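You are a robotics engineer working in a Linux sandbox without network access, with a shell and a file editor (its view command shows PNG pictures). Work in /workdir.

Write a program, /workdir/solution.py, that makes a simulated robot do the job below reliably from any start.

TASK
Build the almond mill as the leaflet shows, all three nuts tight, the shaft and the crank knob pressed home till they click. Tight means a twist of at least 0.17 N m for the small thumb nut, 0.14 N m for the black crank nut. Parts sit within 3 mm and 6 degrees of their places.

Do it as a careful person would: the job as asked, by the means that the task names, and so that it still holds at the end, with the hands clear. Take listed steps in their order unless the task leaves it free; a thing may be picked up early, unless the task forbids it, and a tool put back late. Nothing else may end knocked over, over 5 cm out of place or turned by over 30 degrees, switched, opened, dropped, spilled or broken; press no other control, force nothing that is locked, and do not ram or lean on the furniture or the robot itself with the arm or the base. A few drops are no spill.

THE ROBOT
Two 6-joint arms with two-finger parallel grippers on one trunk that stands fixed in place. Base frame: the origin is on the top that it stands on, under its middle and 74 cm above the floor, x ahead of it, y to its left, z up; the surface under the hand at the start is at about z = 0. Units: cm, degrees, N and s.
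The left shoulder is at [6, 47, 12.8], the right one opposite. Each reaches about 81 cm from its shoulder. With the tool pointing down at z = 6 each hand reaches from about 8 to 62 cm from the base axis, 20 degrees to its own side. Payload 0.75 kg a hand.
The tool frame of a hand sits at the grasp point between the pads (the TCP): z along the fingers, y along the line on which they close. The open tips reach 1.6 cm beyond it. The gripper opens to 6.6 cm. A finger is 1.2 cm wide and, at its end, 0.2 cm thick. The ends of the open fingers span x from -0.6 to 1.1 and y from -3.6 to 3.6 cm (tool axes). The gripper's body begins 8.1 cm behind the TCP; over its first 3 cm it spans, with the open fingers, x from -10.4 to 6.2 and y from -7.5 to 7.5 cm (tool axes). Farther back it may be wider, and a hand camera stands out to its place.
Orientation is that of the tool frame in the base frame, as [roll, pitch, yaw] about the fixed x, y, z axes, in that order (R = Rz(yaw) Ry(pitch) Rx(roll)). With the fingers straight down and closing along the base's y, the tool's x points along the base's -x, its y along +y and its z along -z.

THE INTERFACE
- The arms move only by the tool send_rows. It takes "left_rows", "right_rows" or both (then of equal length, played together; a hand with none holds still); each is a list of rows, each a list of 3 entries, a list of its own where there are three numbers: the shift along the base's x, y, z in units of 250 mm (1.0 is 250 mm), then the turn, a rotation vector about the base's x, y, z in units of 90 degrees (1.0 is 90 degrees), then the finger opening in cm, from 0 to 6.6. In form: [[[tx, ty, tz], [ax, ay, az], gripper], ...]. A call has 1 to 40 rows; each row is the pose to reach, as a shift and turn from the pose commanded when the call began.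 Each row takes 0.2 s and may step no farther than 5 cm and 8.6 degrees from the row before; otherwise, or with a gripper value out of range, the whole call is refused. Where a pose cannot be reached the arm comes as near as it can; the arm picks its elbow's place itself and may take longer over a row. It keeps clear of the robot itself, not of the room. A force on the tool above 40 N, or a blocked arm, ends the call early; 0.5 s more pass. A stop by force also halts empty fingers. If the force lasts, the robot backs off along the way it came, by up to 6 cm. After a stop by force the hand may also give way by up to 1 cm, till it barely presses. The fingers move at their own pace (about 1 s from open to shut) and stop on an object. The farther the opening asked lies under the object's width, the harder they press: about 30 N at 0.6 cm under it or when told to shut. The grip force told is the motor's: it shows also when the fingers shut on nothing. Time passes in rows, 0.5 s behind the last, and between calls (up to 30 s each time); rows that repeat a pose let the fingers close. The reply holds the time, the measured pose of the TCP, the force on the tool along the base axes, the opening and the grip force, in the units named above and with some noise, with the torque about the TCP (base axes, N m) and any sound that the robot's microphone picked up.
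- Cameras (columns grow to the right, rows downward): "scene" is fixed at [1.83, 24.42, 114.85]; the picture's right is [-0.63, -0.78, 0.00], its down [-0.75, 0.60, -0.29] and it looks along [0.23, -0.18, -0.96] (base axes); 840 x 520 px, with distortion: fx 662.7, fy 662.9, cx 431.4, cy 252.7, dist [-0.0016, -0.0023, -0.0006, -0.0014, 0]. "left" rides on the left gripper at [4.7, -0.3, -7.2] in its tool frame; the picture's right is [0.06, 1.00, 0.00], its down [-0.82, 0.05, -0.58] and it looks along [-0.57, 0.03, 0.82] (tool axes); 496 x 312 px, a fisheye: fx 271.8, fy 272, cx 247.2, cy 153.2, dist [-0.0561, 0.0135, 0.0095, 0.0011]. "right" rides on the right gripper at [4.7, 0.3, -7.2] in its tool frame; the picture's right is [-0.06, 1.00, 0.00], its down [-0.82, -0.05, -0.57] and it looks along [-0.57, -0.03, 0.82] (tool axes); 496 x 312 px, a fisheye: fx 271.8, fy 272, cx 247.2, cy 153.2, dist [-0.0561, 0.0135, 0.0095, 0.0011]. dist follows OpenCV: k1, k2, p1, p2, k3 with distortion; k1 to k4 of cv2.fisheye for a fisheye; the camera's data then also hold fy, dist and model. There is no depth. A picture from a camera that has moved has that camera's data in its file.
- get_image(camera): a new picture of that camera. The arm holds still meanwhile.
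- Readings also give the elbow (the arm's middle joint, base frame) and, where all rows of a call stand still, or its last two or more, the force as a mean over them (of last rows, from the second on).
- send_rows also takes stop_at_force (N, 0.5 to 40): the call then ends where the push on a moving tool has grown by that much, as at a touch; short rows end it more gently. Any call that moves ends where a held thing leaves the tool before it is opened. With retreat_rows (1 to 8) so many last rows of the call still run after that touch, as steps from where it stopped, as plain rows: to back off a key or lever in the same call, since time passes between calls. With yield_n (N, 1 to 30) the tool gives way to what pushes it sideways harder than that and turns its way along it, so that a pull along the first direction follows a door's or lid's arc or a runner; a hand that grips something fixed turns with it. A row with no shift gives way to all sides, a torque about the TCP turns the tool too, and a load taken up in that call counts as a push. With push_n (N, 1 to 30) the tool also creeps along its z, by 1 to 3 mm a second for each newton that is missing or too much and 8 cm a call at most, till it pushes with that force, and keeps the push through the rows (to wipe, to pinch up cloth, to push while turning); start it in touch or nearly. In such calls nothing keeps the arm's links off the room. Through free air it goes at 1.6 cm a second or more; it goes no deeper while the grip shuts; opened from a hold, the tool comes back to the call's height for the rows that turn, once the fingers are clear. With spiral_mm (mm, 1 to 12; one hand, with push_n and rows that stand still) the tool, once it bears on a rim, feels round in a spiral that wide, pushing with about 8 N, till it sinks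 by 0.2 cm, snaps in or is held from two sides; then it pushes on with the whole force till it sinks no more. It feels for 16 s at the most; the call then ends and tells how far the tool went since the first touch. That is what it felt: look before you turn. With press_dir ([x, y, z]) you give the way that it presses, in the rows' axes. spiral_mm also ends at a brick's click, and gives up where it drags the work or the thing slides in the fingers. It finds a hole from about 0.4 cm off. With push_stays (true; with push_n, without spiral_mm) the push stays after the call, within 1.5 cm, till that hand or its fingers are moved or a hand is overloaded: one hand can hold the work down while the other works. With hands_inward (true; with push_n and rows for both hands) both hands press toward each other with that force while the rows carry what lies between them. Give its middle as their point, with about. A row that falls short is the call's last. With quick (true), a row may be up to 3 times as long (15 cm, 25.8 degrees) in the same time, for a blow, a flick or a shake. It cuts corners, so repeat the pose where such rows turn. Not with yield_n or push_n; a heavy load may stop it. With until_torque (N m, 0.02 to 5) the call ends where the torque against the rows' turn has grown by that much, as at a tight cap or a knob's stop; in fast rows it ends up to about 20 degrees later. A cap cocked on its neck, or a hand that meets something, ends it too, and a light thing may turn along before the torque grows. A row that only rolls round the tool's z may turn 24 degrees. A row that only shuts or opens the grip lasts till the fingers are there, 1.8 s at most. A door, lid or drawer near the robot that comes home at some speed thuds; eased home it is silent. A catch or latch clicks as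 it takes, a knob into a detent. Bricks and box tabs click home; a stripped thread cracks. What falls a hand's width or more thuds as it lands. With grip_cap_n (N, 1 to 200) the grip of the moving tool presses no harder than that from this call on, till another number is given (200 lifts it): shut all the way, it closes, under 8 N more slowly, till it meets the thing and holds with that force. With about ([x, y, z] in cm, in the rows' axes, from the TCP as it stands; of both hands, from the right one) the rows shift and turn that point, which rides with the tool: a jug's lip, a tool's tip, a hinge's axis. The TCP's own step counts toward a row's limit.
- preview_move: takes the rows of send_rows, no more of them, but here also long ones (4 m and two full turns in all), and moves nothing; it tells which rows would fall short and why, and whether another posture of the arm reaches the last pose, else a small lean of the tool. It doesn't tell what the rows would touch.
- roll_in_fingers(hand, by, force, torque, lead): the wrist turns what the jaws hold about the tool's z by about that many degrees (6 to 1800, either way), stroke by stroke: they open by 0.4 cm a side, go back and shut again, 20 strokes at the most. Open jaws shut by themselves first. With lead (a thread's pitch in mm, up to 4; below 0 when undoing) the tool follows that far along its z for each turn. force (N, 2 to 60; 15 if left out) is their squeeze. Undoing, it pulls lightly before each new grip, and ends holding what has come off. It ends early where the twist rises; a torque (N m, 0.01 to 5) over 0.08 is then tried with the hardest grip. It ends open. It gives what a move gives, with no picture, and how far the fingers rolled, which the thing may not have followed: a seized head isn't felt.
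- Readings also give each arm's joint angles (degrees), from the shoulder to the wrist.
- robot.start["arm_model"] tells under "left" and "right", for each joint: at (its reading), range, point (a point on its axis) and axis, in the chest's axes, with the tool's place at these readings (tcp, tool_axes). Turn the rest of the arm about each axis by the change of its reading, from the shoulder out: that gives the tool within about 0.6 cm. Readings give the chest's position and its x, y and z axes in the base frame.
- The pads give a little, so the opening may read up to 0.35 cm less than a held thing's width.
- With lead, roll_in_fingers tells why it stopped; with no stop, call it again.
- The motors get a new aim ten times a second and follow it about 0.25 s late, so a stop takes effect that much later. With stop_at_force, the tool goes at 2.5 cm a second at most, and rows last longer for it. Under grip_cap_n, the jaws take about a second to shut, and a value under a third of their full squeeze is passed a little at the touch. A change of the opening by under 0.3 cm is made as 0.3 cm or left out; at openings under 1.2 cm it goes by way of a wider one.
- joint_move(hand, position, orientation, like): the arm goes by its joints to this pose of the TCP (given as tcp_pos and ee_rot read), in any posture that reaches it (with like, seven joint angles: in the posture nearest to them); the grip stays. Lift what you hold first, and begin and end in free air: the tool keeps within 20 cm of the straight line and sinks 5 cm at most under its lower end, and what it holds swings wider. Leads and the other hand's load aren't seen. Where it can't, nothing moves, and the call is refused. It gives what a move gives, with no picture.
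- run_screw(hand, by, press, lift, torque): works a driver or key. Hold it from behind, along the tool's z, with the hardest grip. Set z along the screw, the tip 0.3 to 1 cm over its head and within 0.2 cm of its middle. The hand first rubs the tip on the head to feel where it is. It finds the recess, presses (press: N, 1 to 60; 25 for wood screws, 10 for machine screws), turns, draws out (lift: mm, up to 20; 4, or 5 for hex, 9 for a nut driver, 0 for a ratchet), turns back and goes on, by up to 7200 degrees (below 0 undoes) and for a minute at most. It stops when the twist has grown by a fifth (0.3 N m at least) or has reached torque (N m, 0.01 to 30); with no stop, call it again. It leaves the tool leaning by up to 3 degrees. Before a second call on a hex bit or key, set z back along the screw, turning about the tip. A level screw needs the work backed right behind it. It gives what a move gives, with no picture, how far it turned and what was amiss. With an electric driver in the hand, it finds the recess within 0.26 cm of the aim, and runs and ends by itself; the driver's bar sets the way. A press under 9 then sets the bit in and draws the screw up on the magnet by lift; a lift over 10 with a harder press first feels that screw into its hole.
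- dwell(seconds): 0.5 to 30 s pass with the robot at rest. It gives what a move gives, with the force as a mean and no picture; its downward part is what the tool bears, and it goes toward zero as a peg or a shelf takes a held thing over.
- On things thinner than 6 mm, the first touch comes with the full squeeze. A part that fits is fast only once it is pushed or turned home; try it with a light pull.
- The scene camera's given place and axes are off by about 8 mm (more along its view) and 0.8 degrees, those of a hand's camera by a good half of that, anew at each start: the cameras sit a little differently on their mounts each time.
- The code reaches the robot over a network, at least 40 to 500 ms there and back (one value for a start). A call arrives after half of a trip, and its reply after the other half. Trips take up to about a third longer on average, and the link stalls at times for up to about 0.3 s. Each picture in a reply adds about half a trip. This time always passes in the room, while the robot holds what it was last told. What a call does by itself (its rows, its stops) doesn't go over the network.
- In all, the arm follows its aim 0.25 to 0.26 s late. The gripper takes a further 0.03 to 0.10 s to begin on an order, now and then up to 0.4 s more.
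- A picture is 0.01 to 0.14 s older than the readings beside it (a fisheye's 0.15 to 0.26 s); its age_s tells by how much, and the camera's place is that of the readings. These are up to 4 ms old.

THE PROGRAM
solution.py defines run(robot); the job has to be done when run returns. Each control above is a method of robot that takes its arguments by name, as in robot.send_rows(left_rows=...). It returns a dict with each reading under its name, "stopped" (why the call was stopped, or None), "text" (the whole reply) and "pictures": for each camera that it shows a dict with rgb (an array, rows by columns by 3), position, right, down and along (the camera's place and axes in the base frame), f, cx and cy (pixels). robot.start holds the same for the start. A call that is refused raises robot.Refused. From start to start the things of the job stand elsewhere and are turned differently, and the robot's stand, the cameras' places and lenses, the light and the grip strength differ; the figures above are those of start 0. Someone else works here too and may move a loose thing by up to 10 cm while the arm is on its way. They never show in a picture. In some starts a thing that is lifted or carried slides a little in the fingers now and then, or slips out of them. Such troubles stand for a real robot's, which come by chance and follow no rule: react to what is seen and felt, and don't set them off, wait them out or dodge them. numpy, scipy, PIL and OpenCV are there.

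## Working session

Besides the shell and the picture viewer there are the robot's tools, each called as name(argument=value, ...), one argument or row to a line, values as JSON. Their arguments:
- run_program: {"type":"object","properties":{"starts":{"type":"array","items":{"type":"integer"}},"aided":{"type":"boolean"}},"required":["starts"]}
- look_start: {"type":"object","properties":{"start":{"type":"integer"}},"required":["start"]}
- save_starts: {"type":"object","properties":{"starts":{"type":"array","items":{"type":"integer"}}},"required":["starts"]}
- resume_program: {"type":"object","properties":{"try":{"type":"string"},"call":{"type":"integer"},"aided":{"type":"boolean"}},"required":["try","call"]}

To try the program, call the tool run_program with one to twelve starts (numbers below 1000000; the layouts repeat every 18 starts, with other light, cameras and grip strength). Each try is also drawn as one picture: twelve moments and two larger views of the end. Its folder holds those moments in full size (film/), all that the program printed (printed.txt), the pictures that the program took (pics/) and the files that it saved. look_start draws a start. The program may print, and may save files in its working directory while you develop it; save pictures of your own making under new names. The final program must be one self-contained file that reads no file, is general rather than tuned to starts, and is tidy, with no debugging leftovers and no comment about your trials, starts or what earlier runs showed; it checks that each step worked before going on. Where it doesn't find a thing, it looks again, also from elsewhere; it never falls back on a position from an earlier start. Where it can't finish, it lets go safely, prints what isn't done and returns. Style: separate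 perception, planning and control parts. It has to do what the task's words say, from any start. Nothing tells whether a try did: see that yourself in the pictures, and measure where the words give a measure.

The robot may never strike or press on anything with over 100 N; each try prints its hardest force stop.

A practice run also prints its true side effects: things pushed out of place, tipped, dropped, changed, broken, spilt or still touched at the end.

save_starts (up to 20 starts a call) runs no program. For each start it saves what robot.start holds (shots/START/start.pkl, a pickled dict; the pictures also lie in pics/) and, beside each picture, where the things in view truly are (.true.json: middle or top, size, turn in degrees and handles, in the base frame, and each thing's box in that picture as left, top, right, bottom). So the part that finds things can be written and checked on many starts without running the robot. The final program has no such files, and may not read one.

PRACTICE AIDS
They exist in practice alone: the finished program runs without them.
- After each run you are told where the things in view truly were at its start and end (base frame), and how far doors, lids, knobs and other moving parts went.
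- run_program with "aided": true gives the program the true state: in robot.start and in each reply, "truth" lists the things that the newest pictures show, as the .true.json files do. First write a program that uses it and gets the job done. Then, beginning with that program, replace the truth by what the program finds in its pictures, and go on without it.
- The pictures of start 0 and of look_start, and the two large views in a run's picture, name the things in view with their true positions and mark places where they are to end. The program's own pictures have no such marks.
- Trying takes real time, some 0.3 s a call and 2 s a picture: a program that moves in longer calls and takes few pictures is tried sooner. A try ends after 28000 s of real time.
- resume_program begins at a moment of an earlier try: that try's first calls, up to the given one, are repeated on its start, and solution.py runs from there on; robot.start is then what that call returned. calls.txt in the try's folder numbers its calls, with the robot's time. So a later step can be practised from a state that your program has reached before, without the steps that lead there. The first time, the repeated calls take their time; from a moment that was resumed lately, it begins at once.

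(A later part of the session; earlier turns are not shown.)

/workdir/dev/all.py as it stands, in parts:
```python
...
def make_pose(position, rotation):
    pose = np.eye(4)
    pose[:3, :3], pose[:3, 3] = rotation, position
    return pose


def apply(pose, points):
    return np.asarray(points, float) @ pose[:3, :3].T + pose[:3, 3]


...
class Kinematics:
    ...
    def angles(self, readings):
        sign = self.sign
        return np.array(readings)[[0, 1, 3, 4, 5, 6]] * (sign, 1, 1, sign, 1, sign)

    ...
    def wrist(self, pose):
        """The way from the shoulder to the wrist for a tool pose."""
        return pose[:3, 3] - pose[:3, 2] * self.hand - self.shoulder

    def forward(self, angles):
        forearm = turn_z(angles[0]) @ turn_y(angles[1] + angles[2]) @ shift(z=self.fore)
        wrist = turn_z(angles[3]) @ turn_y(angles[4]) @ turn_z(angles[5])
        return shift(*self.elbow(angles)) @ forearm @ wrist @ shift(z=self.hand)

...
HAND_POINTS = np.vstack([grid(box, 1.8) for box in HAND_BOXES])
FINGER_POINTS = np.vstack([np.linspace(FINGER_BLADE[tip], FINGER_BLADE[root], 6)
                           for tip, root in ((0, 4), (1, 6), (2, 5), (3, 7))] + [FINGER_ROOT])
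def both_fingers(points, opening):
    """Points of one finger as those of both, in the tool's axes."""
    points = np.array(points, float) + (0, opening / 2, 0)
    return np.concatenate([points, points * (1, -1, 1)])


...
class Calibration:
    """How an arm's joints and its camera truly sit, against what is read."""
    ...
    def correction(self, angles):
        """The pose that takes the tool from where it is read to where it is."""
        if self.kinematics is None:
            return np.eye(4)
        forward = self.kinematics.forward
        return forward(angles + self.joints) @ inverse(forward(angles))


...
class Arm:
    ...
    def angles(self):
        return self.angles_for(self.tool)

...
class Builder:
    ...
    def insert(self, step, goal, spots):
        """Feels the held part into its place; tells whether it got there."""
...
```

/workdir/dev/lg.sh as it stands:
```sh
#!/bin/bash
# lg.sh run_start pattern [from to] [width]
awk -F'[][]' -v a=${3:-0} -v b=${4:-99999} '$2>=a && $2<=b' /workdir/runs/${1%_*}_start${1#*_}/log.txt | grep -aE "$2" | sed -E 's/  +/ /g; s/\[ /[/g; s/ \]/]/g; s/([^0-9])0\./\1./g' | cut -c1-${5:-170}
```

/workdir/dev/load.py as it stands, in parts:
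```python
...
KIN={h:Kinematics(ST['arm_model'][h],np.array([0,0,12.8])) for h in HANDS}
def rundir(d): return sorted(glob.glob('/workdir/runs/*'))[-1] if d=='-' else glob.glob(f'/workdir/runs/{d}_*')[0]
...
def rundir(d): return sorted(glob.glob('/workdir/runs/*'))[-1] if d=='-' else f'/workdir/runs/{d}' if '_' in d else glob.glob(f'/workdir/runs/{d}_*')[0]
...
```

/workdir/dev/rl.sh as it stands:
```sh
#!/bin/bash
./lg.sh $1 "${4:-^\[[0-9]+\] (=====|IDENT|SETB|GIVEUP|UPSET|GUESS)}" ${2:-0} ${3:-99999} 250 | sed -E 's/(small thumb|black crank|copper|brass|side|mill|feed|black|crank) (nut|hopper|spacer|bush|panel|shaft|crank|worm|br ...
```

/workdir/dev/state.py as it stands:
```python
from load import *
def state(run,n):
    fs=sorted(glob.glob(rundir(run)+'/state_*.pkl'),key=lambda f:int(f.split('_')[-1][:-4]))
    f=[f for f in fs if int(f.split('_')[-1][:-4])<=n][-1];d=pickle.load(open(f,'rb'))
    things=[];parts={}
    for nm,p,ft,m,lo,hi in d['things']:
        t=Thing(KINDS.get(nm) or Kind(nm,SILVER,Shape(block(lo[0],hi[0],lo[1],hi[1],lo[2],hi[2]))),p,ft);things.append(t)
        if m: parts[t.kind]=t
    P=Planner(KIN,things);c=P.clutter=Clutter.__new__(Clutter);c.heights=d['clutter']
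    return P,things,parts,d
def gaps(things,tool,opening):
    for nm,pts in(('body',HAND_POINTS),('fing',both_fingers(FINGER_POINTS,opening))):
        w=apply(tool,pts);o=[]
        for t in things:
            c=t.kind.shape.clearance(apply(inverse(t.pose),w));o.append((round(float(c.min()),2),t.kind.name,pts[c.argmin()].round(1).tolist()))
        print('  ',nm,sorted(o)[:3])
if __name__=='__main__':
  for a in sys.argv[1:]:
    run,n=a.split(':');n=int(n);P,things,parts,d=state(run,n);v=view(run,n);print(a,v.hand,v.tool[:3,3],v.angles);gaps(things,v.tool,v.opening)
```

run_program(
  starts=[70,71,72,73,74,75,76,77],
  aided=true,
)

```text
start 70: the program ran to its end; ended at 565 s after 290 calls; force stops 0; side effects: none; picture: runs/037_start70/film.png
truly, at the start (base frame, cm): mill base middle [34.6, 10.0, 4.5], turned -90.0 degrees; side panel middle [40.6, 26.5, 2.9], turned -90.0 degrees; side panel middle [44.6, 26.5, 2.9], turned -90.0 degrees; side panel middle [48.6, 26.5, 2.9], turned -90.0 degrees; meal drawer middle [12.7, 26.4, 2.4], turned 77.0 degrees; green deck plate middle [43.1, 47.7, 1.1], turned 161.0 degrees; cone burr middle [58.2, -14.1, 1.1], turned -152.0 degrees; ring burr middle [19.2, -1.7, 1.1], turned -68.0 degrees; feed worm middle [48.2, 5.5, 1.1], turned 87.0 degrees; copper hopper middle [41.2, -12.6, 2.4], turned -176.0 degrees; black bridge middle [21.7, 12.9, 0.7], turned 106.0 degrees; brass bush middle [33.3, -10.1, 0.8], turned -10.0 degrees; mill crank middle [37.5, -2.0, 1.1], turned -16.0 degrees; copper spacer middle [25.8, -26.2, 0.4], turned 163.0 degrees; small thumb nut middle [28.2, 23.9, 0.8], turned 5.0 degrees; small thumb nut middle [14.2, 37.1, 0.8], turned 52.0 degrees
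truly, at the end (base frame, cm): mill base middle [34.6, 10.0, 4.5], turned -90.0 degrees; side panel middle [40.0, 10.0, 4.1], turned -90.0 degrees; side panel middle [34.6, 4.7, 4.1], turned 0.0 degrees; side panel middle [53.8, 31.9, 4.1], turned -8.0 degrees; meal drawer middle [12.7, 26.4, 2.4], turned 77.0 degrees; green deck plate middle [43.1, 47.7, 1.1], turned 161.0 degrees; cone burr middle [58.2, -14.1, 1.1], turned -152.0 degrees; ring burr middle [19.2, -1.7, 1.1], turned -68.0 degrees; feed worm middle [48.2, 5.5, 1.1], turned 87.0 degrees; copper hopper middle [41.2, -12.6, 2.4], turned -176.0 degrees; black bridge middle [13.5, 10.0, 0.7], turned 106.0 degrees; brass bush middle [33.3, -10.1, 0.8], turned -10.0 degrees; mill crank middle [19.5, 13.9, 1.1], turned -15.0 degrees; copper spacer middle [25.8, -26.2, 0.4], turned 163.0 degrees; small thumb nut middle [28.2, 23.9, 0.8], turned 5.0 degrees; small thumb nut middle [14.2, 37.1, 0.8], turned 52.0 degrees
Stopped: something is in the hand's way. Not done: side panel, meal drawer, green deck plate, small thumb nut, small thumb nut, mill shaft, cone burr, ring burr, feed worm, copper hopper, black bridge, brass bush, mill crank, copper spacer, black crank nut, crank knob.

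start 71: the program ran to its end; ended at 2602 s after 1776 calls; force stops 0; side effects: none; picture: runs/037_start71/film.png
truly, at the start (base frame, cm): mill base middle [35.5, 19.3, 4.5], turned -2.0 degrees; side panel middle [40.6, 36.5, 2.9], turned -90.0 degrees; side panel middle [44.6, 36.5, 2.9], turned -90.0 degrees; side panel middle [48.6, 36.5, 2.9], turned -90.0 degrees; meal drawer middle [35.9, 56.0, 2.4], turned -103.0 degrees; green deck plate middle [56.8, 53.9, 1.1], turned -73.0 degrees; cone burr middle [37.7, -9.2, 1.1], turned -81.0 degrees; ring burr middle [29.5, -6.1, 1.1], turned 37.0 degrees; feed worm middle [8.3, 32.8, 1.1], turned -6.0 degrees; copper hopper middle [48.7, -9.7, 2.4], turned -114.0 degrees; black bridge middle [37.8, 3.3, 0.7], turned 1.0 degrees; brass bush middle [15.6, 10.8, 0.8], turned -145.0 degrees; mill crank middle [19.1, -8.9, 1.1], turned -51.0 degrees; copper spacer middle [24.5, 3.4, 0.4], turned -56.0 degrees; small thumb nut middle [24.8, 52.7, 0.8], turned -19.0 degrees; small thumb nut middle [30.2, 40.9, 0.8], turned 44.0 degrees
truly, at the end (base frame, cm): mill base middle [35.5, 19.3, 4.5], turned -2.0 degrees; meal drawer middle [35.5, 17.8, 4.0], turned -2.0 degrees; green deck plate middle [35.5, 19.4, 7.7], turned -2.0 degrees; cone burr middle [35.5, 19.4, 9.3], turned -24.0 degrees; ring burr middle [35.5, 19.4, 8.7], turned 80.0 degrees; feed worm middle [35.5, 19.4, 11.4], turned -96.0 degrees; copper hopper middle [35.4, 19.4, 11.2], turned 40.0 degrees; black bridge middle [35.4, 19.3, 13.8], turned -2.0 degrees; brass bush middle [35.5, 19.4, 14.5], turned -120.0 degrees; mill crank middle [38.8, 19.2, 16.2], turned -3.0 degrees; copper spacer middle [35.5, 19.4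, 16.8], turned -72.0 degrees; small thumb nut middle [29.8, 14.0, 8.3], turned -24.0 degrees; small thumb nut middle [41.2, 24.6, 8.3], turned -3.0 degrees; mill shaft middle [35.5, 19.4, 12.7], turned -9.0 degrees; black crank nut middle [35.5, 19.4, 18.0], turned 169.0 degrees; crank knob middle [42.4, 19.1, 17.6], turned -41.0 degrees

start 72: the program ran to its end; ended at 2576 s after 1529 calls; force stops 0; side effects: none; picture: runs/037_start72/film.png
truly, at the start (base frame, cm): mill base middle [35.1, 9.7, 4.5], turned -81.0 degrees; side panel middle [40.6, 26.5, 2.9], turned -90.0 degrees; side panel middle [44.6, 26.5, 2.9], turned -90.0 degrees; side panel middle [48.6, 26.5, 2.9], turned -90.0 degrees; meal drawer middle [14.6, 11.1, 2.4], turned -176.0 degrees; green deck plate middle [44.7, 48.4, 1.1], turned -112.0 degrees; cone burr middle [42.8, -15.3, 1.1], turned -162.0 degrees; ring burr middle [15.8, -8.7, 1.1], turned -176.0 degrees; feed worm middle [24.7, -25.8, 1.1], turned -54.0 degrees; copper hopper middle [53.8, -20.3, 2.4], turned 97.0 degrees; black bridge middle [39.4, -25.7, 0.7], turned 146.0 degrees; brass bush middle [49.2, 7.3, 0.8], turned 128.0 degrees; mill crank middle [13.9, -1.2, 1.1], turned 178.0 degrees; copper spacer middle [18.5, -27.5, 0.4], turned 46.0 degrees; small thumb nut middle [12.6, 36.4, 0.8], turned -168.0 degrees; small thumb nut middle [22.8, 31.7, 0.8], turned -32.0 degrees
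truly, at the end (base frame, cm): mill base middle [35.1, 9.7, 4.5], turned -81.0 degrees; meal drawer middle [33.7, 9.4, 4.0], turned -81.0 degrees; green deck plate middle [35.2, 9.6, 7.7], turned 99.0 degrees; cone burr middle [35.3, 9.6, 9.3], turned -104.0 degrees; ring burr middle [35.2, 9.6, 8.7], turned -153.0 degrees; feed worm middle [35.2, 9.7, 11.4], turned 0.0 degrees; copper hopper middle [35.2, 9.6, 11.2], turned -104.0 degrees; black bridge middle [35.2, 9.7, 13.8], turned -81.0 degrees; brass bush middle [35.2, 9.7, 14.5], turned 90.0 degrees; mill crank middle [35.8, 6.3, 16.2], turned -81.0 degrees; copper spacer middle [35.2, 9.6, 16.8], turned 66.0 degrees; small thumb nut middle [28.9, 14.3, 8.3], turned 168.0 degrees; small thumb nut middle [41.4, 5.1, 8.3], turned 15.0 degrees; mill shaft middle [35.2, 9.6, 12.7], turned 115.0 degrees; black crank nut middle [35.2, 9.6, 18.0], turned -176.0 degrees; crank knob middle [36.4, 2.8, 17.6], turned 129.0 degrees

start 73: the program ran to its end; ended at 2512 s after 1530 calls; force stops 0; side effects: none; picture: runs/037_start73/film.png
truly, at the start (base frame, cm): mill base middle [27.8, 12.8, 4.5], turned -75.0 degrees; side panel middle [40.6, 26.5, 2.9], turned -90.0 degrees; side panel middle [44.6, 26.5, 2.9], turned -90.0 degrees; side panel middle [48.6, 26.5, 2.9], turned -90.0 degrees; meal drawer middle [24.4, 35.3, 2.4], turned 2.0 degrees; green deck plate middle [45.1, 49.9, 1.1], turned -162.0 degrees; cone burr middle [11.3, 8.7, 1.1], turned -105.0 degrees; ring burr middle [20.5, -3.9, 1.1], turned -61.0 degrees; feed worm middle [31.2, -16.0, 1.1], turned -91.0 degrees; copper hopper middle [54.1, -21.6, 2.4], turned 99.0 degrees; black bridge middle [39.8,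 -8.1, 0.7], turned 112.0 degrees; brass bush middle [47.4, 11.1, 0.8], turned 48.0 degrees; mill crank middle [24.0, -15.9, 1.1], turned -75.0 degrees; copper spacer middle [42.0, 13.3, 0.4], turned -62.0 degrees; small thumb nut middle [33.6, 27.7, 0.8], turned 126.0 degrees; small thumb nut middle [7.9, 15.0, 0.8], turned 90.0 degrees
truly, at the end (base frame, cm): mill base middle [27.8, 12.8, 4.5], turned -75.0 degrees; side panel middle [26.4, 18.0, 4.1], turned 15.0 degrees; side panel middle [29.3, 7.7, 4.1], turned -165.0 degrees; meal drawer middle [26.3, 12.4, 4.0], turned -75.0 degrees; green deck plate middle [27.8, 12.7, 7.7], turned 105.0 degrees; cone burr middle [27.9, 12.7, 9.3], turned -81.0 degrees; ring burr middle [27.8, 12.8, 8.7], turned -45.0 degrees; copper hopper middle [27.7, 12.8, 11.2], turned -140.0 degrees; black bridge middle [27.7, 12.7, 13.8], turned 104.0 degrees; brass bush middle [27.8, 12.7, 14.5], turned 37.0 degrees; mill crank middle [28.7, 9.5, 16.2], turned -76.0 degrees; copper spacer middle [27.9, 12.7, 16.8], turned 2.0 degrees; small thumb nut middle [34.5, 8.9, 8.3], turned 65.0 degrees; small thumb nut middle [21.0, 16.7, 8.3], turned 64.0 degrees; mill shaft middle [27.8, 12.7, 12.7], turned 148.0 degrees; black crank nut middle [27.8, 12.7, 18.0], turned -75.0 degrees

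start 74: the program ran to its end; ended at 2908 s after 1855 calls; force stops 0; side effects: none; picture: runs/037_start74/film.png
truly, at the start (base frame, cm): mill base middle [34.6, 10.0, 4.5], turned -90.0 degrees; side panel middle [40.6, 26.5, 2.9], turned -90.0 degrees; side panel middle [44.6, 26.5, 2.9], turned -90.0 degrees; side panel middle [48.6, 26.5, 2.9], turned -90.0 degrees; meal drawer middle [17.4, 17.6, 2.4], turned -96.0 degrees; green deck plate middle [30.9, 42.5, 1.1], turned 41.0 degrees; cone burr middle [62.0, -15.7, 1.1], turned -97.0 degrees; ring burr middle [35.7, -13.4, 1.1], turned -131.0 degrees; feed worm middle [29.8, 28.2, 1.1], turned 140.0 degrees; copper hopper middle [45.5, -16.4, 2.4], turned -90.0 degrees; black bridge middle [23.9, -7.5, 0.7], turned 97.0 degrees; brass bush middle [39.8, -4.4, 0.8], turned -18.0 degrees; mill crank middle [14.8, -19.8, 1.1], turned 49.0 degrees; copper spacer middle [9.9, 8.4, 0.4], turned 90.0 degrees; small thumb nut middle [47.1, 10.3, 0.8], turned 16.0 degrees; small thumb nut middle [47.5, 37.6, 0.8], turned -22.0 degrees
truly, at the end (base frame, cm): mill base middle [34.6, 10.0, 4.5], turned -90.0 degrees; side panel middle [34.7, 4.7, 4.1], turned 0.0 degrees; side panel middle [34.7, 15.4, 4.1], turned 180.0 degrees; meal drawer middle [33.1, 10.0, 4.0], turned -90.0 degrees; green deck plate middle [34.7, 9.9, 7.7], turned -90.0 degrees; cone burr middle [34.7, 9.9, 9.3], turned 97.0 degrees; ring burr middle [34.7, 9.8, 8.7], turned -86.0 degrees; feed worm middle [34.6, 9.9, 11.4], turned 97.0 degrees; copper hopper middle [34.7, 9.8, 11.2], turned 14.0 degrees; black bridge middle [34.6, 9.9, 13.8], turned 89.0 degrees; brass bush middle [34.7, 9.9, 14.5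], turned 20.0 degrees; mill crank middle [34.8, 6.6, 16.2], turned -89.0 degrees; small thumb nut middle [29.1, 15.5, 8.3], turned 103.0 degrees; small thumb nut middle [40.1, 4.5, 8.3], turned -96.0 degrees; mill shaft middle [34.7, 9.9, 12.7], turned 72.0 degrees; black crank nut middle [34.7, 9.9, 18.0], turned -147.0 degrees

start 75: the program ran to its end; ended at 2407 s after 1113 calls; force stops 7, the hardest at 53 N; side effects: none; picture: runs/037_start75/film.png
truly, at the start (base frame, cm): mill base middle [30.9, 4.2, 4.5], turned -162.0 degrees; side panel middle [35.6, 21.5, 2.9], turned -90.0 degrees; side panel middle [39.6, 21.5, 2.9], turned -90.0 degrees; side panel middle [43.6, 21.5, 2.9], turned -90.0 degrees; meal drawer middle [11.0, 22.2, 2.4], turned -95.0 degrees; green deck plate middle [43.2, 35.1, 1.1], turned -87.0 degrees; cone burr middle [17.4, -0.2, 1.1], turned 30.0 degrees; ring burr middle [10.5, -0.8, 1.1], turned -8.0 degrees; feed worm middle [33.2, -8.8, 1.1], turned 19.0 degrees; copper hopper middle [36.3, -29.9, 2.4], turned -93.0 degrees; black bridge middle [24.3, -31.7, 0.7], turned -111.0 degrees; brass bush middle [8.5, -15.2, 0.8], turned -84.0 degrees; mill crank middle [22.2, -13.5, 1.1], turned -116.0 degrees; copper spacer middle [28.7, -16.1, 0.4], turned 139.0 degrees; small thumb nut middle [4.1, 32.5, 0.8], turned 174.0 degrees; small thumb nut middle [24.6, 21.2, 0.8], turned -159.0 degrees
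truly, at the end (base frame, cm): mill base middle [28.8, 7.0, 4.5], turned -163.0 degrees; side panel middle [30.4, 1.9, 4.1], turned 17.0 degrees; side panel middle [23.8, 5.4, 4.1], turned -73.0 degrees; meal drawer middle [28.3, 8.5, 4.0], turned -163.0 degrees; green deck plate middle [28.8, 6.9, 7.7], turned -163.0 degrees; cone burr middle [17.4, -0.2, 1.1], turned 30.0 degrees; ring burr middle [10.5, -0.8, 1.1], turned -8.0 degrees; feed worm middle [33.2, -8.8, 1.1], turned 19.0 degrees; copper hopper middle [36.3, -29.9, 2.4], turned -93.0 degrees; black bridge middle [24.3, -31.7, 0.7], turned -111.0 degrees; brass bush middle [8.5, -15.2, 0.8], turned -84.0 degrees; mill crank middle [22.2, -13.5, 1.1], turned -116.0 degrees; copper spacer middle [28.7, -16.1, 0.4], turned 139.0 degrees; small thumb nut middle [32.5, 13.9, 8.3], turned -85.0 degrees; small thumb nut middle [25.1, 0.2, 8.3], turned 155.0 degrees; mill shaft middle [32.9, -23.6, 0.4], turned -128.0 degrees
Stopped: the left arm was stopped: stopped in row 23 (left hand): the force on the tool passed its limit at 49 N (the readings are from after the stop); the commanded pose is now the measured one. Not done: mill shaft, cone burr, ring burr, feed worm, copper hopper, black bridge, brass bush, mill crank, copper spacer, black crank nut, crank knob.

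start 76: the program ran to its end; ended at 3288 s after 1923 calls; force stops 0; side effects: none; picture: runs/037_start76/film.png
truly, at the start (base frame, cm): mill base middle [27.8, 5.7, 4.5], turned -88.0 degrees; side panel middle [35.6, 21.5, 2.9], turned -90.0 degrees; side panel middle [39.6, 21.5, 2.9], turned -90.0 degrees; side panel middle [43.6, 21.5, 2.9], turned -90.0 degrees; meal drawer middle [19.3, 23.1, 2.4], turned 87.0 degrees; green deck plate middle [40.7, 36.4, 1.1], turned 6.0 degrees; cone burr middle [40.4, 7.4, 1.1], turned -62.0 degrees; ring burr middle [30.3, 23.0, 1.1], turned 172.0 degrees; feed worm middle [15.6, -5.2, 1.1], turned -17.0 degrees; copper hopper middle [39.4, -19.5, 2.4], turned 31.0 degrees; black bridge middle [15.6, -27.2, 0.7], turned -58.0 degrees; brass bush middle [29.4, -6.4, 0.8], turned -63.0 degrees; mill crank middle [3.8, -10.6, 1.1], turned -1.0 degrees; copper spacer middle [18.8, -17.4, 0.4], turned -8.0 degrees; small thumb nut middle [3.5, 14.8, 0.8], turned -130.0 degrees; small thumb nut middle [27.2, 42.0, 0.8], turned -25.0 degrees
truly, at the end (base frame, cm): mill base middle [27.8, 5.7, 4.5], turned -88.0 degrees; side panel middle [28.1, 0.3, 4.1], turned 2.0 degrees; meal drawer middle [26.3, 5.4, 4.0], turned -88.0 degrees; green deck plate middle [27.9, 5.6, 7.7], turned -88.0 degrees; cone burr middle [27.9, 5.6, 9.3], turned -90.0 degrees; ring burr middle [27.9, 5.6, 8.7], turned 160.0 degrees; feed worm middle [27.9, 5.6, 11.4], turned 3.0 degrees; copper hopper middle [27.9, 5.6, 11.2], turned 141.0 degrees; black bridge middle [27.8, 5.6, 13.8], turned -89.0 degrees; brass bush middle [27.9, 5.6, 14.5], turned 87.0 degrees; mill crank middle [28.1, 2.3, 16.2], turned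 -87.0 degrees; copper spacer middle [27.9, 5.5, 16.8], turned 3.0 degrees; small thumb nut middle [22.2, 11.0, 8.3], turned -149.0 degrees; small thumb nut middle [33.5, 0.3, 8.3], turned -85.0 degrees; mill shaft middle [27.9, 5.6, 12.7], turned -19.0 degrees; black crank nut middle [27.9, 5.6, 18.0], turned 101.0 degrees

start 77: the program ran to its end; ended at 2878 s after 1829 calls; force stops 0; side effects: none; picture: runs/037_start77/film.png
truly, at the start (base frame, cm): mill base middle [33.3, 9.8, 4.5], turned -95.0 degrees; side panel middle [40.6, 26.5, 2.9], turned -90.0 degrees; side panel middle [44.6, 26.5, 2.9], turned -90.0 degrees; side panel middle [48.6, 26.5, 2.9], turned -90.0 degrees; meal drawer middle [24.5, 25.9, 2.4], turned -92.0 degrees; green deck plate middle [47.7, 48.2, 1.1], turned 177.0 degrees; cone burr middle [46.2, 10.2, 1.1], turned -61.0 degrees; ring burr middle [22.6, -5.1, 1.1], turned 13.0 degrees; feed worm middle [13.8, 8.4, 1.1], turned -108.0 degrees; copper hopper middle [46.8, -18.4, 2.4], turned 1.0 degrees; black bridge middle [9.5, -9.3, 0.7], turned 163.0 degrees; brass bush middle [45.2, 1.4, 0.8], turned 155.0 degrees; mill crank middle [13.0, 1.5, 1.1], turned 30.0 degrees; copper spacer middle [20.7, -21.2, 0.4], turned -160.0 degrees; small thumb nut middle [9.3, 28.7, 0.8], turned -67.0 degrees; small thumb nut middle [19.4, 46.1, 0.8], turned -45.0 degrees
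truly, at the end (base frame, cm): mill base middle [33.3, 9.8, 4.5], turned -95.0 degrees; side panel middle [32.8, 4.6, 4.1], turned 175.0 degrees; meal drawer middle [31.7, 9.9, 4.0], turned -95.0 degrees; green deck plate middle [33.3, 9.8, 7.7], turned 85.0 degrees; cone burr middle [33.3, 9.7, 9.3], turned -75.0 degrees; ring burr middle [33.3, 9.8, 8.7], turned 38.0 degrees; feed worm middle [33.3, 9.7, 11.4], turned -71.0 degrees; copper hopper middle [33.3, 9.8, 11.2], turned 12.0 degrees; black bridge middle [33.4, 9.8, 13.8], turned -95.0 degrees; brass bush middle [33.4, 9.8, 14.5], turned -150.0 degrees; mill crank middle [33.1, 6.4, 16.2], turned -94.0 degrees; small thumb nut middle [28.3, 15.8, 8.3], turned -56.0 degrees; small thumb nut middle [38.3, 3.9, 8.3], turned -112.0 degrees; mill shaft middle [33.3, 9.8, 12.7], turned 47.0 degrees; black crank nut middle [33.3, 9.7, 18.0], turned 3.0 degrees; crank knob middle [32.9, 2.8, 17.6], turned 139.0 degrees
```

```bash
cd /workdir/dev; P='^\[[0-9]+\] (=====.* att [1-9]|IDENT|SETB|GIVEUP|DROP|GUESS|FAKE)'; for s in 70 75; do echo "-- $s"; ./rl.sh 037_$s 0 9999 "$P" | cut -c1-135 | head -42; done
```

```text
-- 70
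[185] DROP panel 4.2
[196] IDENT panel 3 0:.24 90:.34 90:.39 [45.6 25.6 .32] tilt 89.1 ([53.8,31.9,4.1] 90)
[200] GUESSES panel 49.7 25.8 .77 [46.3 27.5] .63 [44.3 27.6] .60 [46.4 25.4] .53 [47.8 27.5] ([53.8,31.9,4.1] 90)
[206] IDENT panel 3 0:.28 90:.34 90:.45 [44.8 27.5 1.1] tilt 90.7 ([53.8,31.9,4.1] 90)
[206] = panel att 90>90 left cost 7.3 tilt 45 spot [36. 36.]
[214] SETBACK something is in the hand's way
[217] = panel att 90>90 left cost 8.3 tilt -40 spot [36. 36.]
[230] SETBACK the panel lost
[239] IDENT panel 3 0:.37 90:.35 90:.52 [45.1 27.5 .95] tilt 91.5 ([53.8,31.9,4.1] 90)
[239] = panel att 90>90 left cost 4.3 tilt 0 spot [36. 36.]
[246] SETBACK something is in the hand's way
[249] = panel att 90>90 left cost 5.3 tilt 15 spot [36. 36.]
[256] SETBACK something is in the hand's way
[259] = panel att 90>90 left cost 10.8 tilt 45 spot [36. 36.]
[266] SETBACK something is in the hand's way
[269] = panel att 90>90 left cost 9.1 tilt 0 spot [36. 36.]
[276] SETBACK something is in the hand's way
[279] = panel att 90>90 left cost 7.0 tilt -7 spot [36. 36.]
[286] SETBACK something is in the hand's way
[289] GIVEUP something is in the hand's way
-- 75
[214] DROP meal drawer 2.3
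[225] IDENT meal drawer 3 0:.63 [10.7 22.4 2.3] tilt .3 ([10.9,22.4,2.4] 0)
[683] DROP shaft 7.5
[695] IDENT shaft 3 0:.18 90:.20 [39.5 -7. .39] tilt 90.1 None
[699] GUESSES shaft 43.3 -5.5 .51 [37.5 -20.8] .45 [31.1 -11.9] .43 [35.5 -20.6] .40 [26.2 -13.9] ([32.9,-23.6,.4] 90)
[705] IDENT shaft 3 0:.13 90:.20 [34.6 -21.0 .39] tilt 90.0 ([32.9,-23.6,.4] 90)
[709] GUESSES shaft 52 0 .55 [37.3 7.1] .48 [39.5 -2.6] .46 [37.6 13.5] .45 [35.6 -9.4] ([32.9,-23.6,.4] 90)
[711] SETBACK the left arm was stopped: stopped in row 23 (left hand): the force on the tool passed its limit at 49 N (the readings are
[721] IDENT shaft 3 0:.12 90:.20 [39.6 -7.1 .39] tilt 89.9 None
[725] GUESSES shaft 43.3 -5.5 .49 [35.1 -20.3] .48 [37.7 -20.8] .45 [31.5 -12.] .38 [26.3 -14.2] ([32.9,-23.6,.4] 90)
[729] GUESSES shaft 52 0 .70 [40.2 -14.2] .50 [37.3 7.6] .45 [39.6 -8.0] .43 [45.5 -13.2] ([32.9,-23.6,.4] 90)
[735] IDENT shaft 3 0:.14 90:.26 [37.1 -11.9 .41] tilt 89.9 ([32.9,-23.6,.4] 90)
[739] GUESSES shaft 32 0 .92 [39.9 13.6] .63 [29.9 -9.9] .50 [33.2 -16.3] .42 [20.5 -4.2] ([32.9,-23.6,.4] 90)
[746] IDENT shaft 3 0:.17 90:.12 [38.3 12.6 5.6] tilt .7 None
[753] IDENT shaft 3 0:.15 90:.14 [31. -9.7 5.6] tilt .6 None
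[757] GUESSES shaft 52 -22 .53 [69.7 -10.1] .44 [64.4 -15.2] .39 [47.5 -13.0] .36 [40.8 -15.1] None
[758] SETBACK the right arm was stopped: stopped in row 39 (right hand): the force on the tool passed its limit at 48 N (the readings a
[768] IDENT shaft 3 0:.15 90:.19 [39.9 -7.4 .38] tilt 90.0 None
[772] GUESSES shaft 43.3 -5.5 .51 [37.4 -20.8] .46 [27.0 -15.7] .43 [27.4 -11.3] .41 [34.6 -17.9] None
[778] IDENT shaft 3 0:.12 90:.21 [34.4 -21.3 .39] tilt 90.0 None
[782] GUESSES shaft 52 0 .46 [37.5 13.7] .42 [35.6 -9.4] .38 [35.7 -3.8] .38 [45.5 -13.2] None
[786] GUESSES shaft 32 0 .71 [39.8 14.6] .67 [29.9 -9.9] .52 [20.0 -4.8] .44 [20.9 -6.0] None
[793] IDENT shaft 3 0:.12 90:.20 [38.7 17.5 .36] tilt 90.3 None
[800] IDENT shaft 3 0:.17 90:.01 [30.7 -9.7 5.6] tilt .3 None
[806] IDENT shaft 3 0:.13 90:.03 [18.5 -3.2 5.6] tilt .2 None
[810] GUESSES shaft 52 -22 .56 [64.4 -13.1] .47 [66.1 -13.1] .39 [40.0 -15.0] .38 [41.4 -27.1] None
[815] SETBACK the right arm was stopped: stopped in row 39 (right hand): the force on the tool passed its limit at 53 N (the readings a
[824] IDENT shaft 3 0:.14 90:.24 [39.4 -7.3 .39] tilt 89.9 None
[828] GUESSES shaft 43.3 -5.5 .50 [37.7 -20.9] .42 [39.3 -8.3] .40 [31.0 -11.5] .40 [34.8 -18.2] None
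[834] IDENT shaft 3 0:.12 90:.17 [34.9 -20.9 .38] tilt 90.0 None
[838] GUESSES shaft 52 0 .49 [40.2 -2.6] .47 [37.5 13.7] .42 [35.5 -9.3] .37 [45.5 -13.3] None
[842] GUESSES shaft 32 0 .90 [39.9 13.6] .57 [29.8 -10.1] .56 [19.8 -4.6] .49 [13.8 -1.9] None
[849] IDENT shaft 3 0:.12 90:.13 [39.9 16.4 .42] tilt 90.0 None
[856] IDENT shaft 3 0:.13 90:.06 [30.9 -9.7 5.6] tilt .7 None
[862] IDENT shaft 3 0:.13 90:.09 [18.6 -3.6 5.6] tilt .1 None
[866] GUESSES shaft 52 -22 .51 [63.4 -13.9] .49 [65.3 -13.0] .37 [40.8 -15.1] .36 [45.7 -18.2] None
[871] SETBACK the right arm was stopped: stopped in row 36 (right hand): the force on the tool passed its limit at 46 N (the readings a
[881] IDENT shaft 3 0:.17 90:.18 [39.7 -8.7 .4] tilt 90.0 None
[885] GUESSES shaft 43.3 -5.5 .52 [37.4 -21.1] .45 [35.4 -20.5] .41 [26.4 -14.3] .37 [28.4 -10.7] None
[891] IDENT shaft 3 0:.12 90:.23 [34.2 -22.0 .4] tilt 90.0 None
[895] GUESSES shaft 52 0 .47 [37.6 13.4] .41 [35.7 -9.6] .40 [37.8 6.4] .37 [45.5 -13.2] None
[899] GUESSES shaft 32 0 .93 [39.9 13.6] .58 [29.9 -9.9] .57 [20. -4.5] .47 [14.3 -1.6] None
```

```bash
cd /workdir/dev; cat vm.py | head -30; ./lg.sh 037_75 '.' 706 712 260; ./lg.sh 037_75 '.' 754 759 260; ./lg.sh 037_75 'leaflet' 0 60; python3 vm.py 037_start70:191,196,198,200 037_start75:697,699,707,755 z=1 cols=4 raw=1
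```

```text
from load import *
def marks(run):
    f=open(rundir(run)+'/marks.pkl','rb');M=[]
    try:
        while 1: M.append(pickle.load(f))
    except EOFError: return M
if __name__=='__main__':
    # vm.py run:n,n,.. [z=1.5] [cols=2] [crop=idx] [raw=1]
    o=dict(a.split('=') for a in sys.argv[1:] if '=' in a);ims=[]
    for a in sys.argv[1:]:
        if '=' in a: continue
        run,ns=a.split(':');M=marks(run)
        for n in map(int,ns.split(',')):
            v=view(run,n);it=[(KINDS[k].shape,p) for m,k,p in M if m==n]
            kw=dict(crop=int(o['crop']),size=int(o.get('size',500)),pad=int(o.get('pad',20))) if 'crop' in o else dict(z=float(o.get('z',1.5)))
            im=np.ascontiguousarray(overlay(v,it,draw='raw' not in o,**kw));cv2.putText(im,f'{run[4:]}:{n}',(4,14),0,.45,(255,255,0),1);ims.append(im)
    mont(ims,int(o.get('cols',2)),1)
[706] . send r 22 t 1209.3 [40.87, -9.87, 17.27] F [4.1, 3.4, -1.2] Tz .1 w 6.6 .0
[708] . send r 11 t 1212.9 [49.35, -14.86, 17.2] F [-6.6, -3.5, -1.3] Tz -.06 w 6.6 .0
[709] GUESSES mill shaft 52 0 .55 [37.36 7.14] .48 [39.5 -2.69] .46 [37.64 13.53] .45 [35.63 -9.47] ([32.9, -23.6, .4], -128.0, 90)
[710] . send r 12 t 1217.2 [30.04, -36.89, 26.37] F [5.0, 2.3, 2.3] Tz .11 w 6.6 .0
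[711] . send l 24 t 1222.6 [35.97, 4.77, 9.33] F [-3.3, 7.0, -1.7] Tz -.06 w 6.58 .0 stops so far: 1, the hardest at 49 N stopped in row 23 (left hand): the force on the tool passed its limit at 49 N (the readings are from after the stop); the commanded pose i
[711] SETBACK the left arm was stopped: stopped in row 23 (left hand): the force on the tool passed its limit at 49 N (the readings are from after the stop); the commanded pose is now the measured one
[712] . send l 2 t 1223.9 [35.97, 4.78, 9.34] F [-3.5, 6.7, -.4] Tz -.05 w 6.58 .1 stops so far: 1, the hardest at 49 N
[754] . send r 27 t 1344.8 [43.05, -25.8, 20.7] F [7.1, 4.2, 1.9] Tz .11 w 6.6 .0 stops so far: 1, the hardest at 49 N
[756] . send r 13 t 1348.8 [50.11, -31.93, 20.61] F [-10.0, -2.5, -3.2] Tz -.1 w 6.6 .1 stops so far: 1, the hardest at 49 N
[757] GUESSES mill shaft 52 -22 .53 [69.76 -10.11] .44 [64.4 -15.24] .39 [47.56 -13.07] .36 [40.8 -15.1] None
[758] . send r 40 t 1358.7 [63.68, -15.32, 18.42] F [-13.2, -6.8, -3.9] Tz .1 w 6.6 .0 stops so far: 2, the hardest at 49 N stopped in row 39 (right hand): the force on the tool passed its limit at 48 N (the readings are from after the stop); the commanded pos
[758] SETBACK the right arm was stopped: stopped in row 39 (right hand): the force on the tool passed its limit at 48 N (the readings are from after the stop); the commanded pose is now the measured one
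[759] . send r 2 t 1359.9 [63.66, -15.32, 18.44] F [-12.5, -6.9, -3.8] Tz .09 w 6.6 .0 stops so far: 2, the hardest at 49 N
[40] thing leaflet [54.76 4.91 12.31] yaw -86.4 tilt 59.6Traceback (most recent call last):
  File "/workdir/dev/vm.py", line 14, in <module>
    v=view(run,n);it=[(KINDS[k].shape,p) for m,k,p in M if m==n]
  File "/workdir/dev/load.py", line 30, in view
    pic,j,m,sg,a,tr=pickle.load(open(f'{rundir(run)}/v{n}.pkl','rb'))
                                ~~~~^^^^^^^^^^^^^^^^^^^^^^^^^^^^^^^^
FileNotFoundError: [Errno 2] No such file or directory: '/workdir/runs/037_start70/v191.pkl'
```

View /workdir/v/a.png

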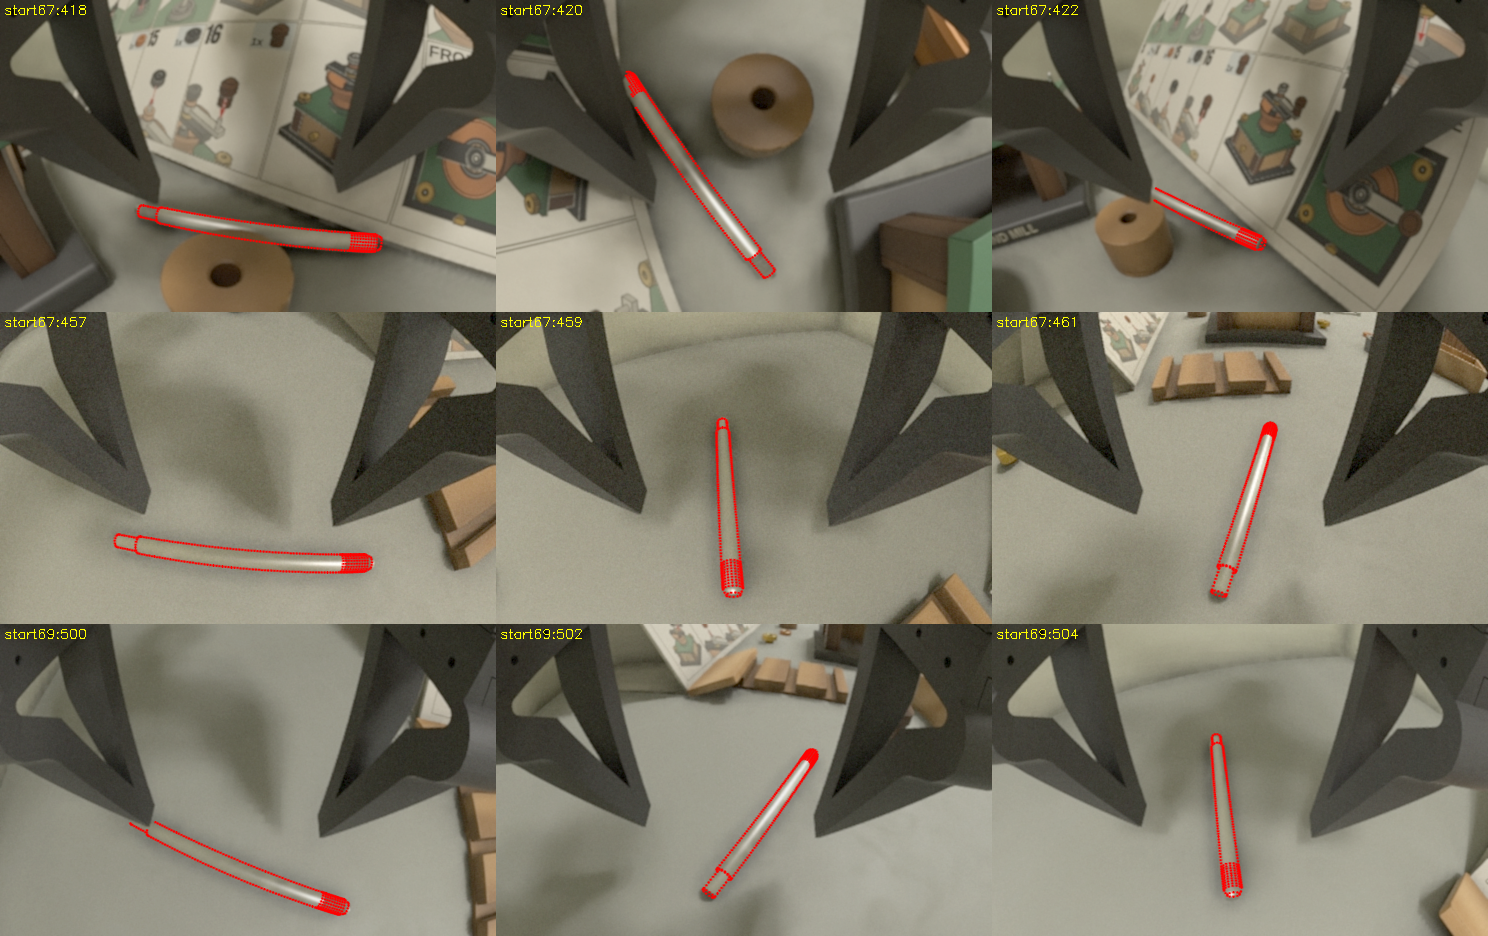

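```bash
cd /workdir/dev; python3 vm.py 037_start70:196,198,200 037_start75:697,699,705 z=0.9 cols=3 raw=1
```

```text
(no output)
```

View /workdir/v/a.png

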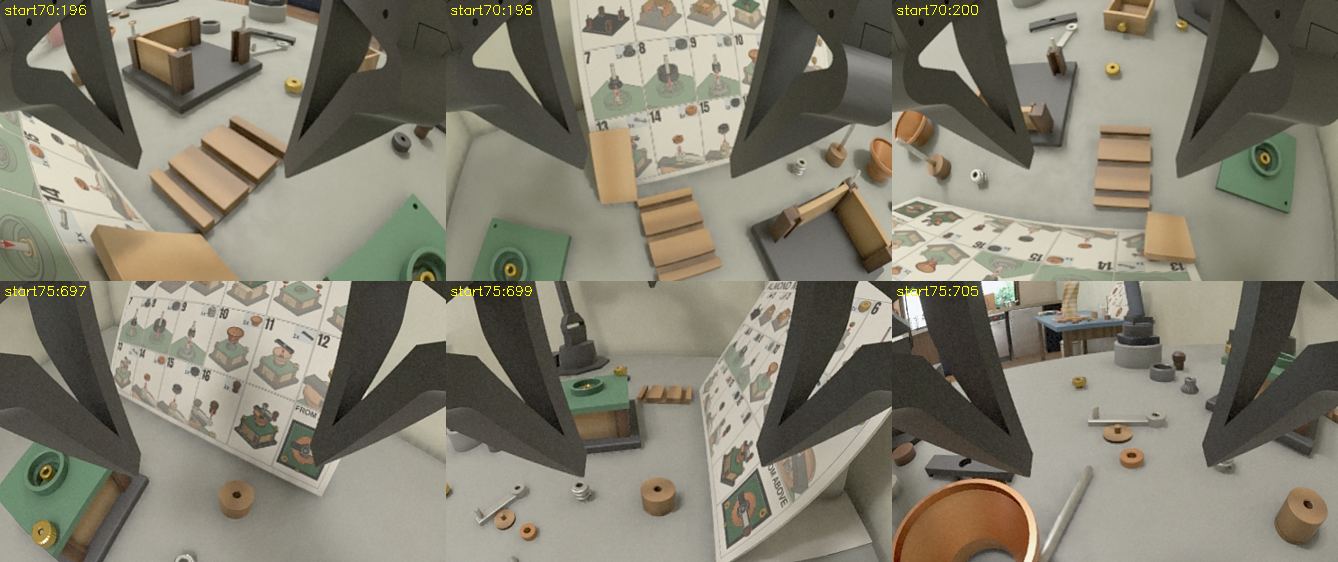

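```bash
cd /workdir/dev; cat > at.py <<'E'
from state import *
def calls(run):
    f=open(rundir(run)+'/calls.pkl','rb');C={}
    try:
        while 1:
            c=pickle.load(f);C[c[0]]=c
    except EOFError: return C
if __name__=='__main__':
  for a in sys.argv[1:]:
    run,ns=a.split(':');C=calls(run)
    for n in map(int,ns.split(',')):
        P,things,parts,d=state(run,n);k=C[n][2];h=k.get('hand') or ('left' if 'left_rows' in k else 'right');r=C[n][3]
        cal=Calibration(KIN[h],*d['arms'][h][1:]);q=KIN[h].angles(r[h+'_joint angles']);T=cal.correction(q)@make_pose(r[h+'_tcp_pos'],KIN[h].forward(q)[:3,:3])
        w=r[h+'_gripper_width'];pts=apply(T,np.vstack([HAND_POINTS,both_fingers(FINGER_POINTS,w)]))
        print(n,h,T[:3,3],q,'z',T[:3,2],'wrist',KIN[h].wrist(T)+KIN[h].shoulder,'clutter %.2f'%P.clutter(pts).max());gaps(things,T,w)
E
python3 at.py 037_start75:711,758,815,871; python3 - <<'E'
import sys;sys.path.insert(0,'/workdir/dev')
from state import *
for run in ('037_start75','037_start74','037_start71'):
    P,things,parts,d=state(run,700);t=[t for t in things if t.kind.name=='leaflet'][0];h=apply(t.pose,t.kind.shape.hull);print(h.min(0),h.max(0))
P,things,parts,d=state('037_start75',700)
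H=d['clutter']
for x in range(74,30,-3): print('%3d'%x,''.join(' .:123456789##'[int(H[x+10,y+60]/1.5)] for y in range(64,-50,-2)))
E
```

```text
711 left [36.05  5.27  9.2 ] [-58.5  36.2  62.4  10.1  83.1  59. ] z [ 0.11  0.12 -0.99] wrist [33.78  2.85 28.89] clutter 0.00
   body [(7.86, 'green deck plate', [-2.6, -7.5, -8.1]), (8.32, 'mill shaft', [-2.6, 7.5, -8.1]), (8.7, 'small thumb nut', [-10.6, -2.3, -9.6])]
   fing [(0.01, 'green deck plate', [-0.3, -3.5, 1.6]), (1.18, 'side panel', [0.8, -3.5, 1.6]), (2.01, 'meal drawer', [-0.3, -3.5, 1.6])]
758 right [ 63.86 -14.97  18.67] [ 27.   46.7  31.4   6.2  70.1 162.7] z [ 0.42  0.38 -0.83] wrist [ 55.54 -22.51  35.19] clutter 0.00
   body [(1.29, 'leaflet', [2.8, 0.0, -6.9]), (17.32, 'mill shaft', [-2.6, -7.5, -8.1]), (20.02, 'copper hopper', [-10.6, -2.3, -9.6])]
   fing [(-0.02, 'leaflet', [1.5, -4.9, -1.9]), (17.27, 'mill shaft', [-2.4, -5.9, -4.0]), (22.48, 'shaft holder', [-2.4, -5.9, -4.0])]
815 right [ 63.29 -15.4   19.43] [  31.    45.2   32.1   -8.2   71.4 -169.5] z [ 0.5   0.2  -0.84] wrist [ 53.25 -19.41  36.23] clutter 0.00
   body [(2.21, 'leaflet', [2.8, 1.2, -6.9]), (15.42, 'mill shaft', [-10.6, -2.3, -9.6]), (20.46, 'copper hopper', [-10.6, 2.3, -9.6])]
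   fing [(-0.06, 'leaflet', [1.9, -3.8, -3.0]), (17.71, 'mill shaft', [-2.6, -5.9, -5.0]), (23.3, 'shaft holder', [-2.4, -5.9, -4.0])]
871 right [ 65.05 -17.17   9.33] [ 22.   55.8  30.4  16.4  71.8 138.4] z [ 0.25  0.44 -0.86] wrist [ 60.12 -25.9   26.6 ] clutter 0.00
   body [(-0.11, 'leaflet', [2.3, -5.8, -8.1]), (16.72, 'mill shaft', [-2.6, -7.5, -8.1]), (16.83, 'copper hopper', [-10.6, -2.3, -9.6])]
   fing [(0.37, 'leaflet', [2.2, -5.9, -7.0]), (17.69, 'mill shaft', [-2.4, -5.9, -4.0]), (18.61, 'shaft holder', [-2.4, -5.9, -4.0])]
[ 46.03 -17.37  -0.1 ] [63.49 27.2  24.73]
[51.05 -8.24 -0.1 ] [65.37 35.82 22.92]
[51.9  -1.92 -0.1 ] [65.59 42.08 21.22]
 74                 :2:                                      
 71                :33:                                      
 68     .:..... ...25411                     ..........::::::
 65    .           5642                                      
 62    1            7                                        
 59    :             6                                       
 56    :                                                     
 53    :                                                     
 50   .:                                                     
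 47    :                                                     
 44   .:                                               :17654
 41 .124                                         :     21.  5
 38  :13                                                :.   
 35 .:12                                               2:.   
 32 :123                                               2:.   
```

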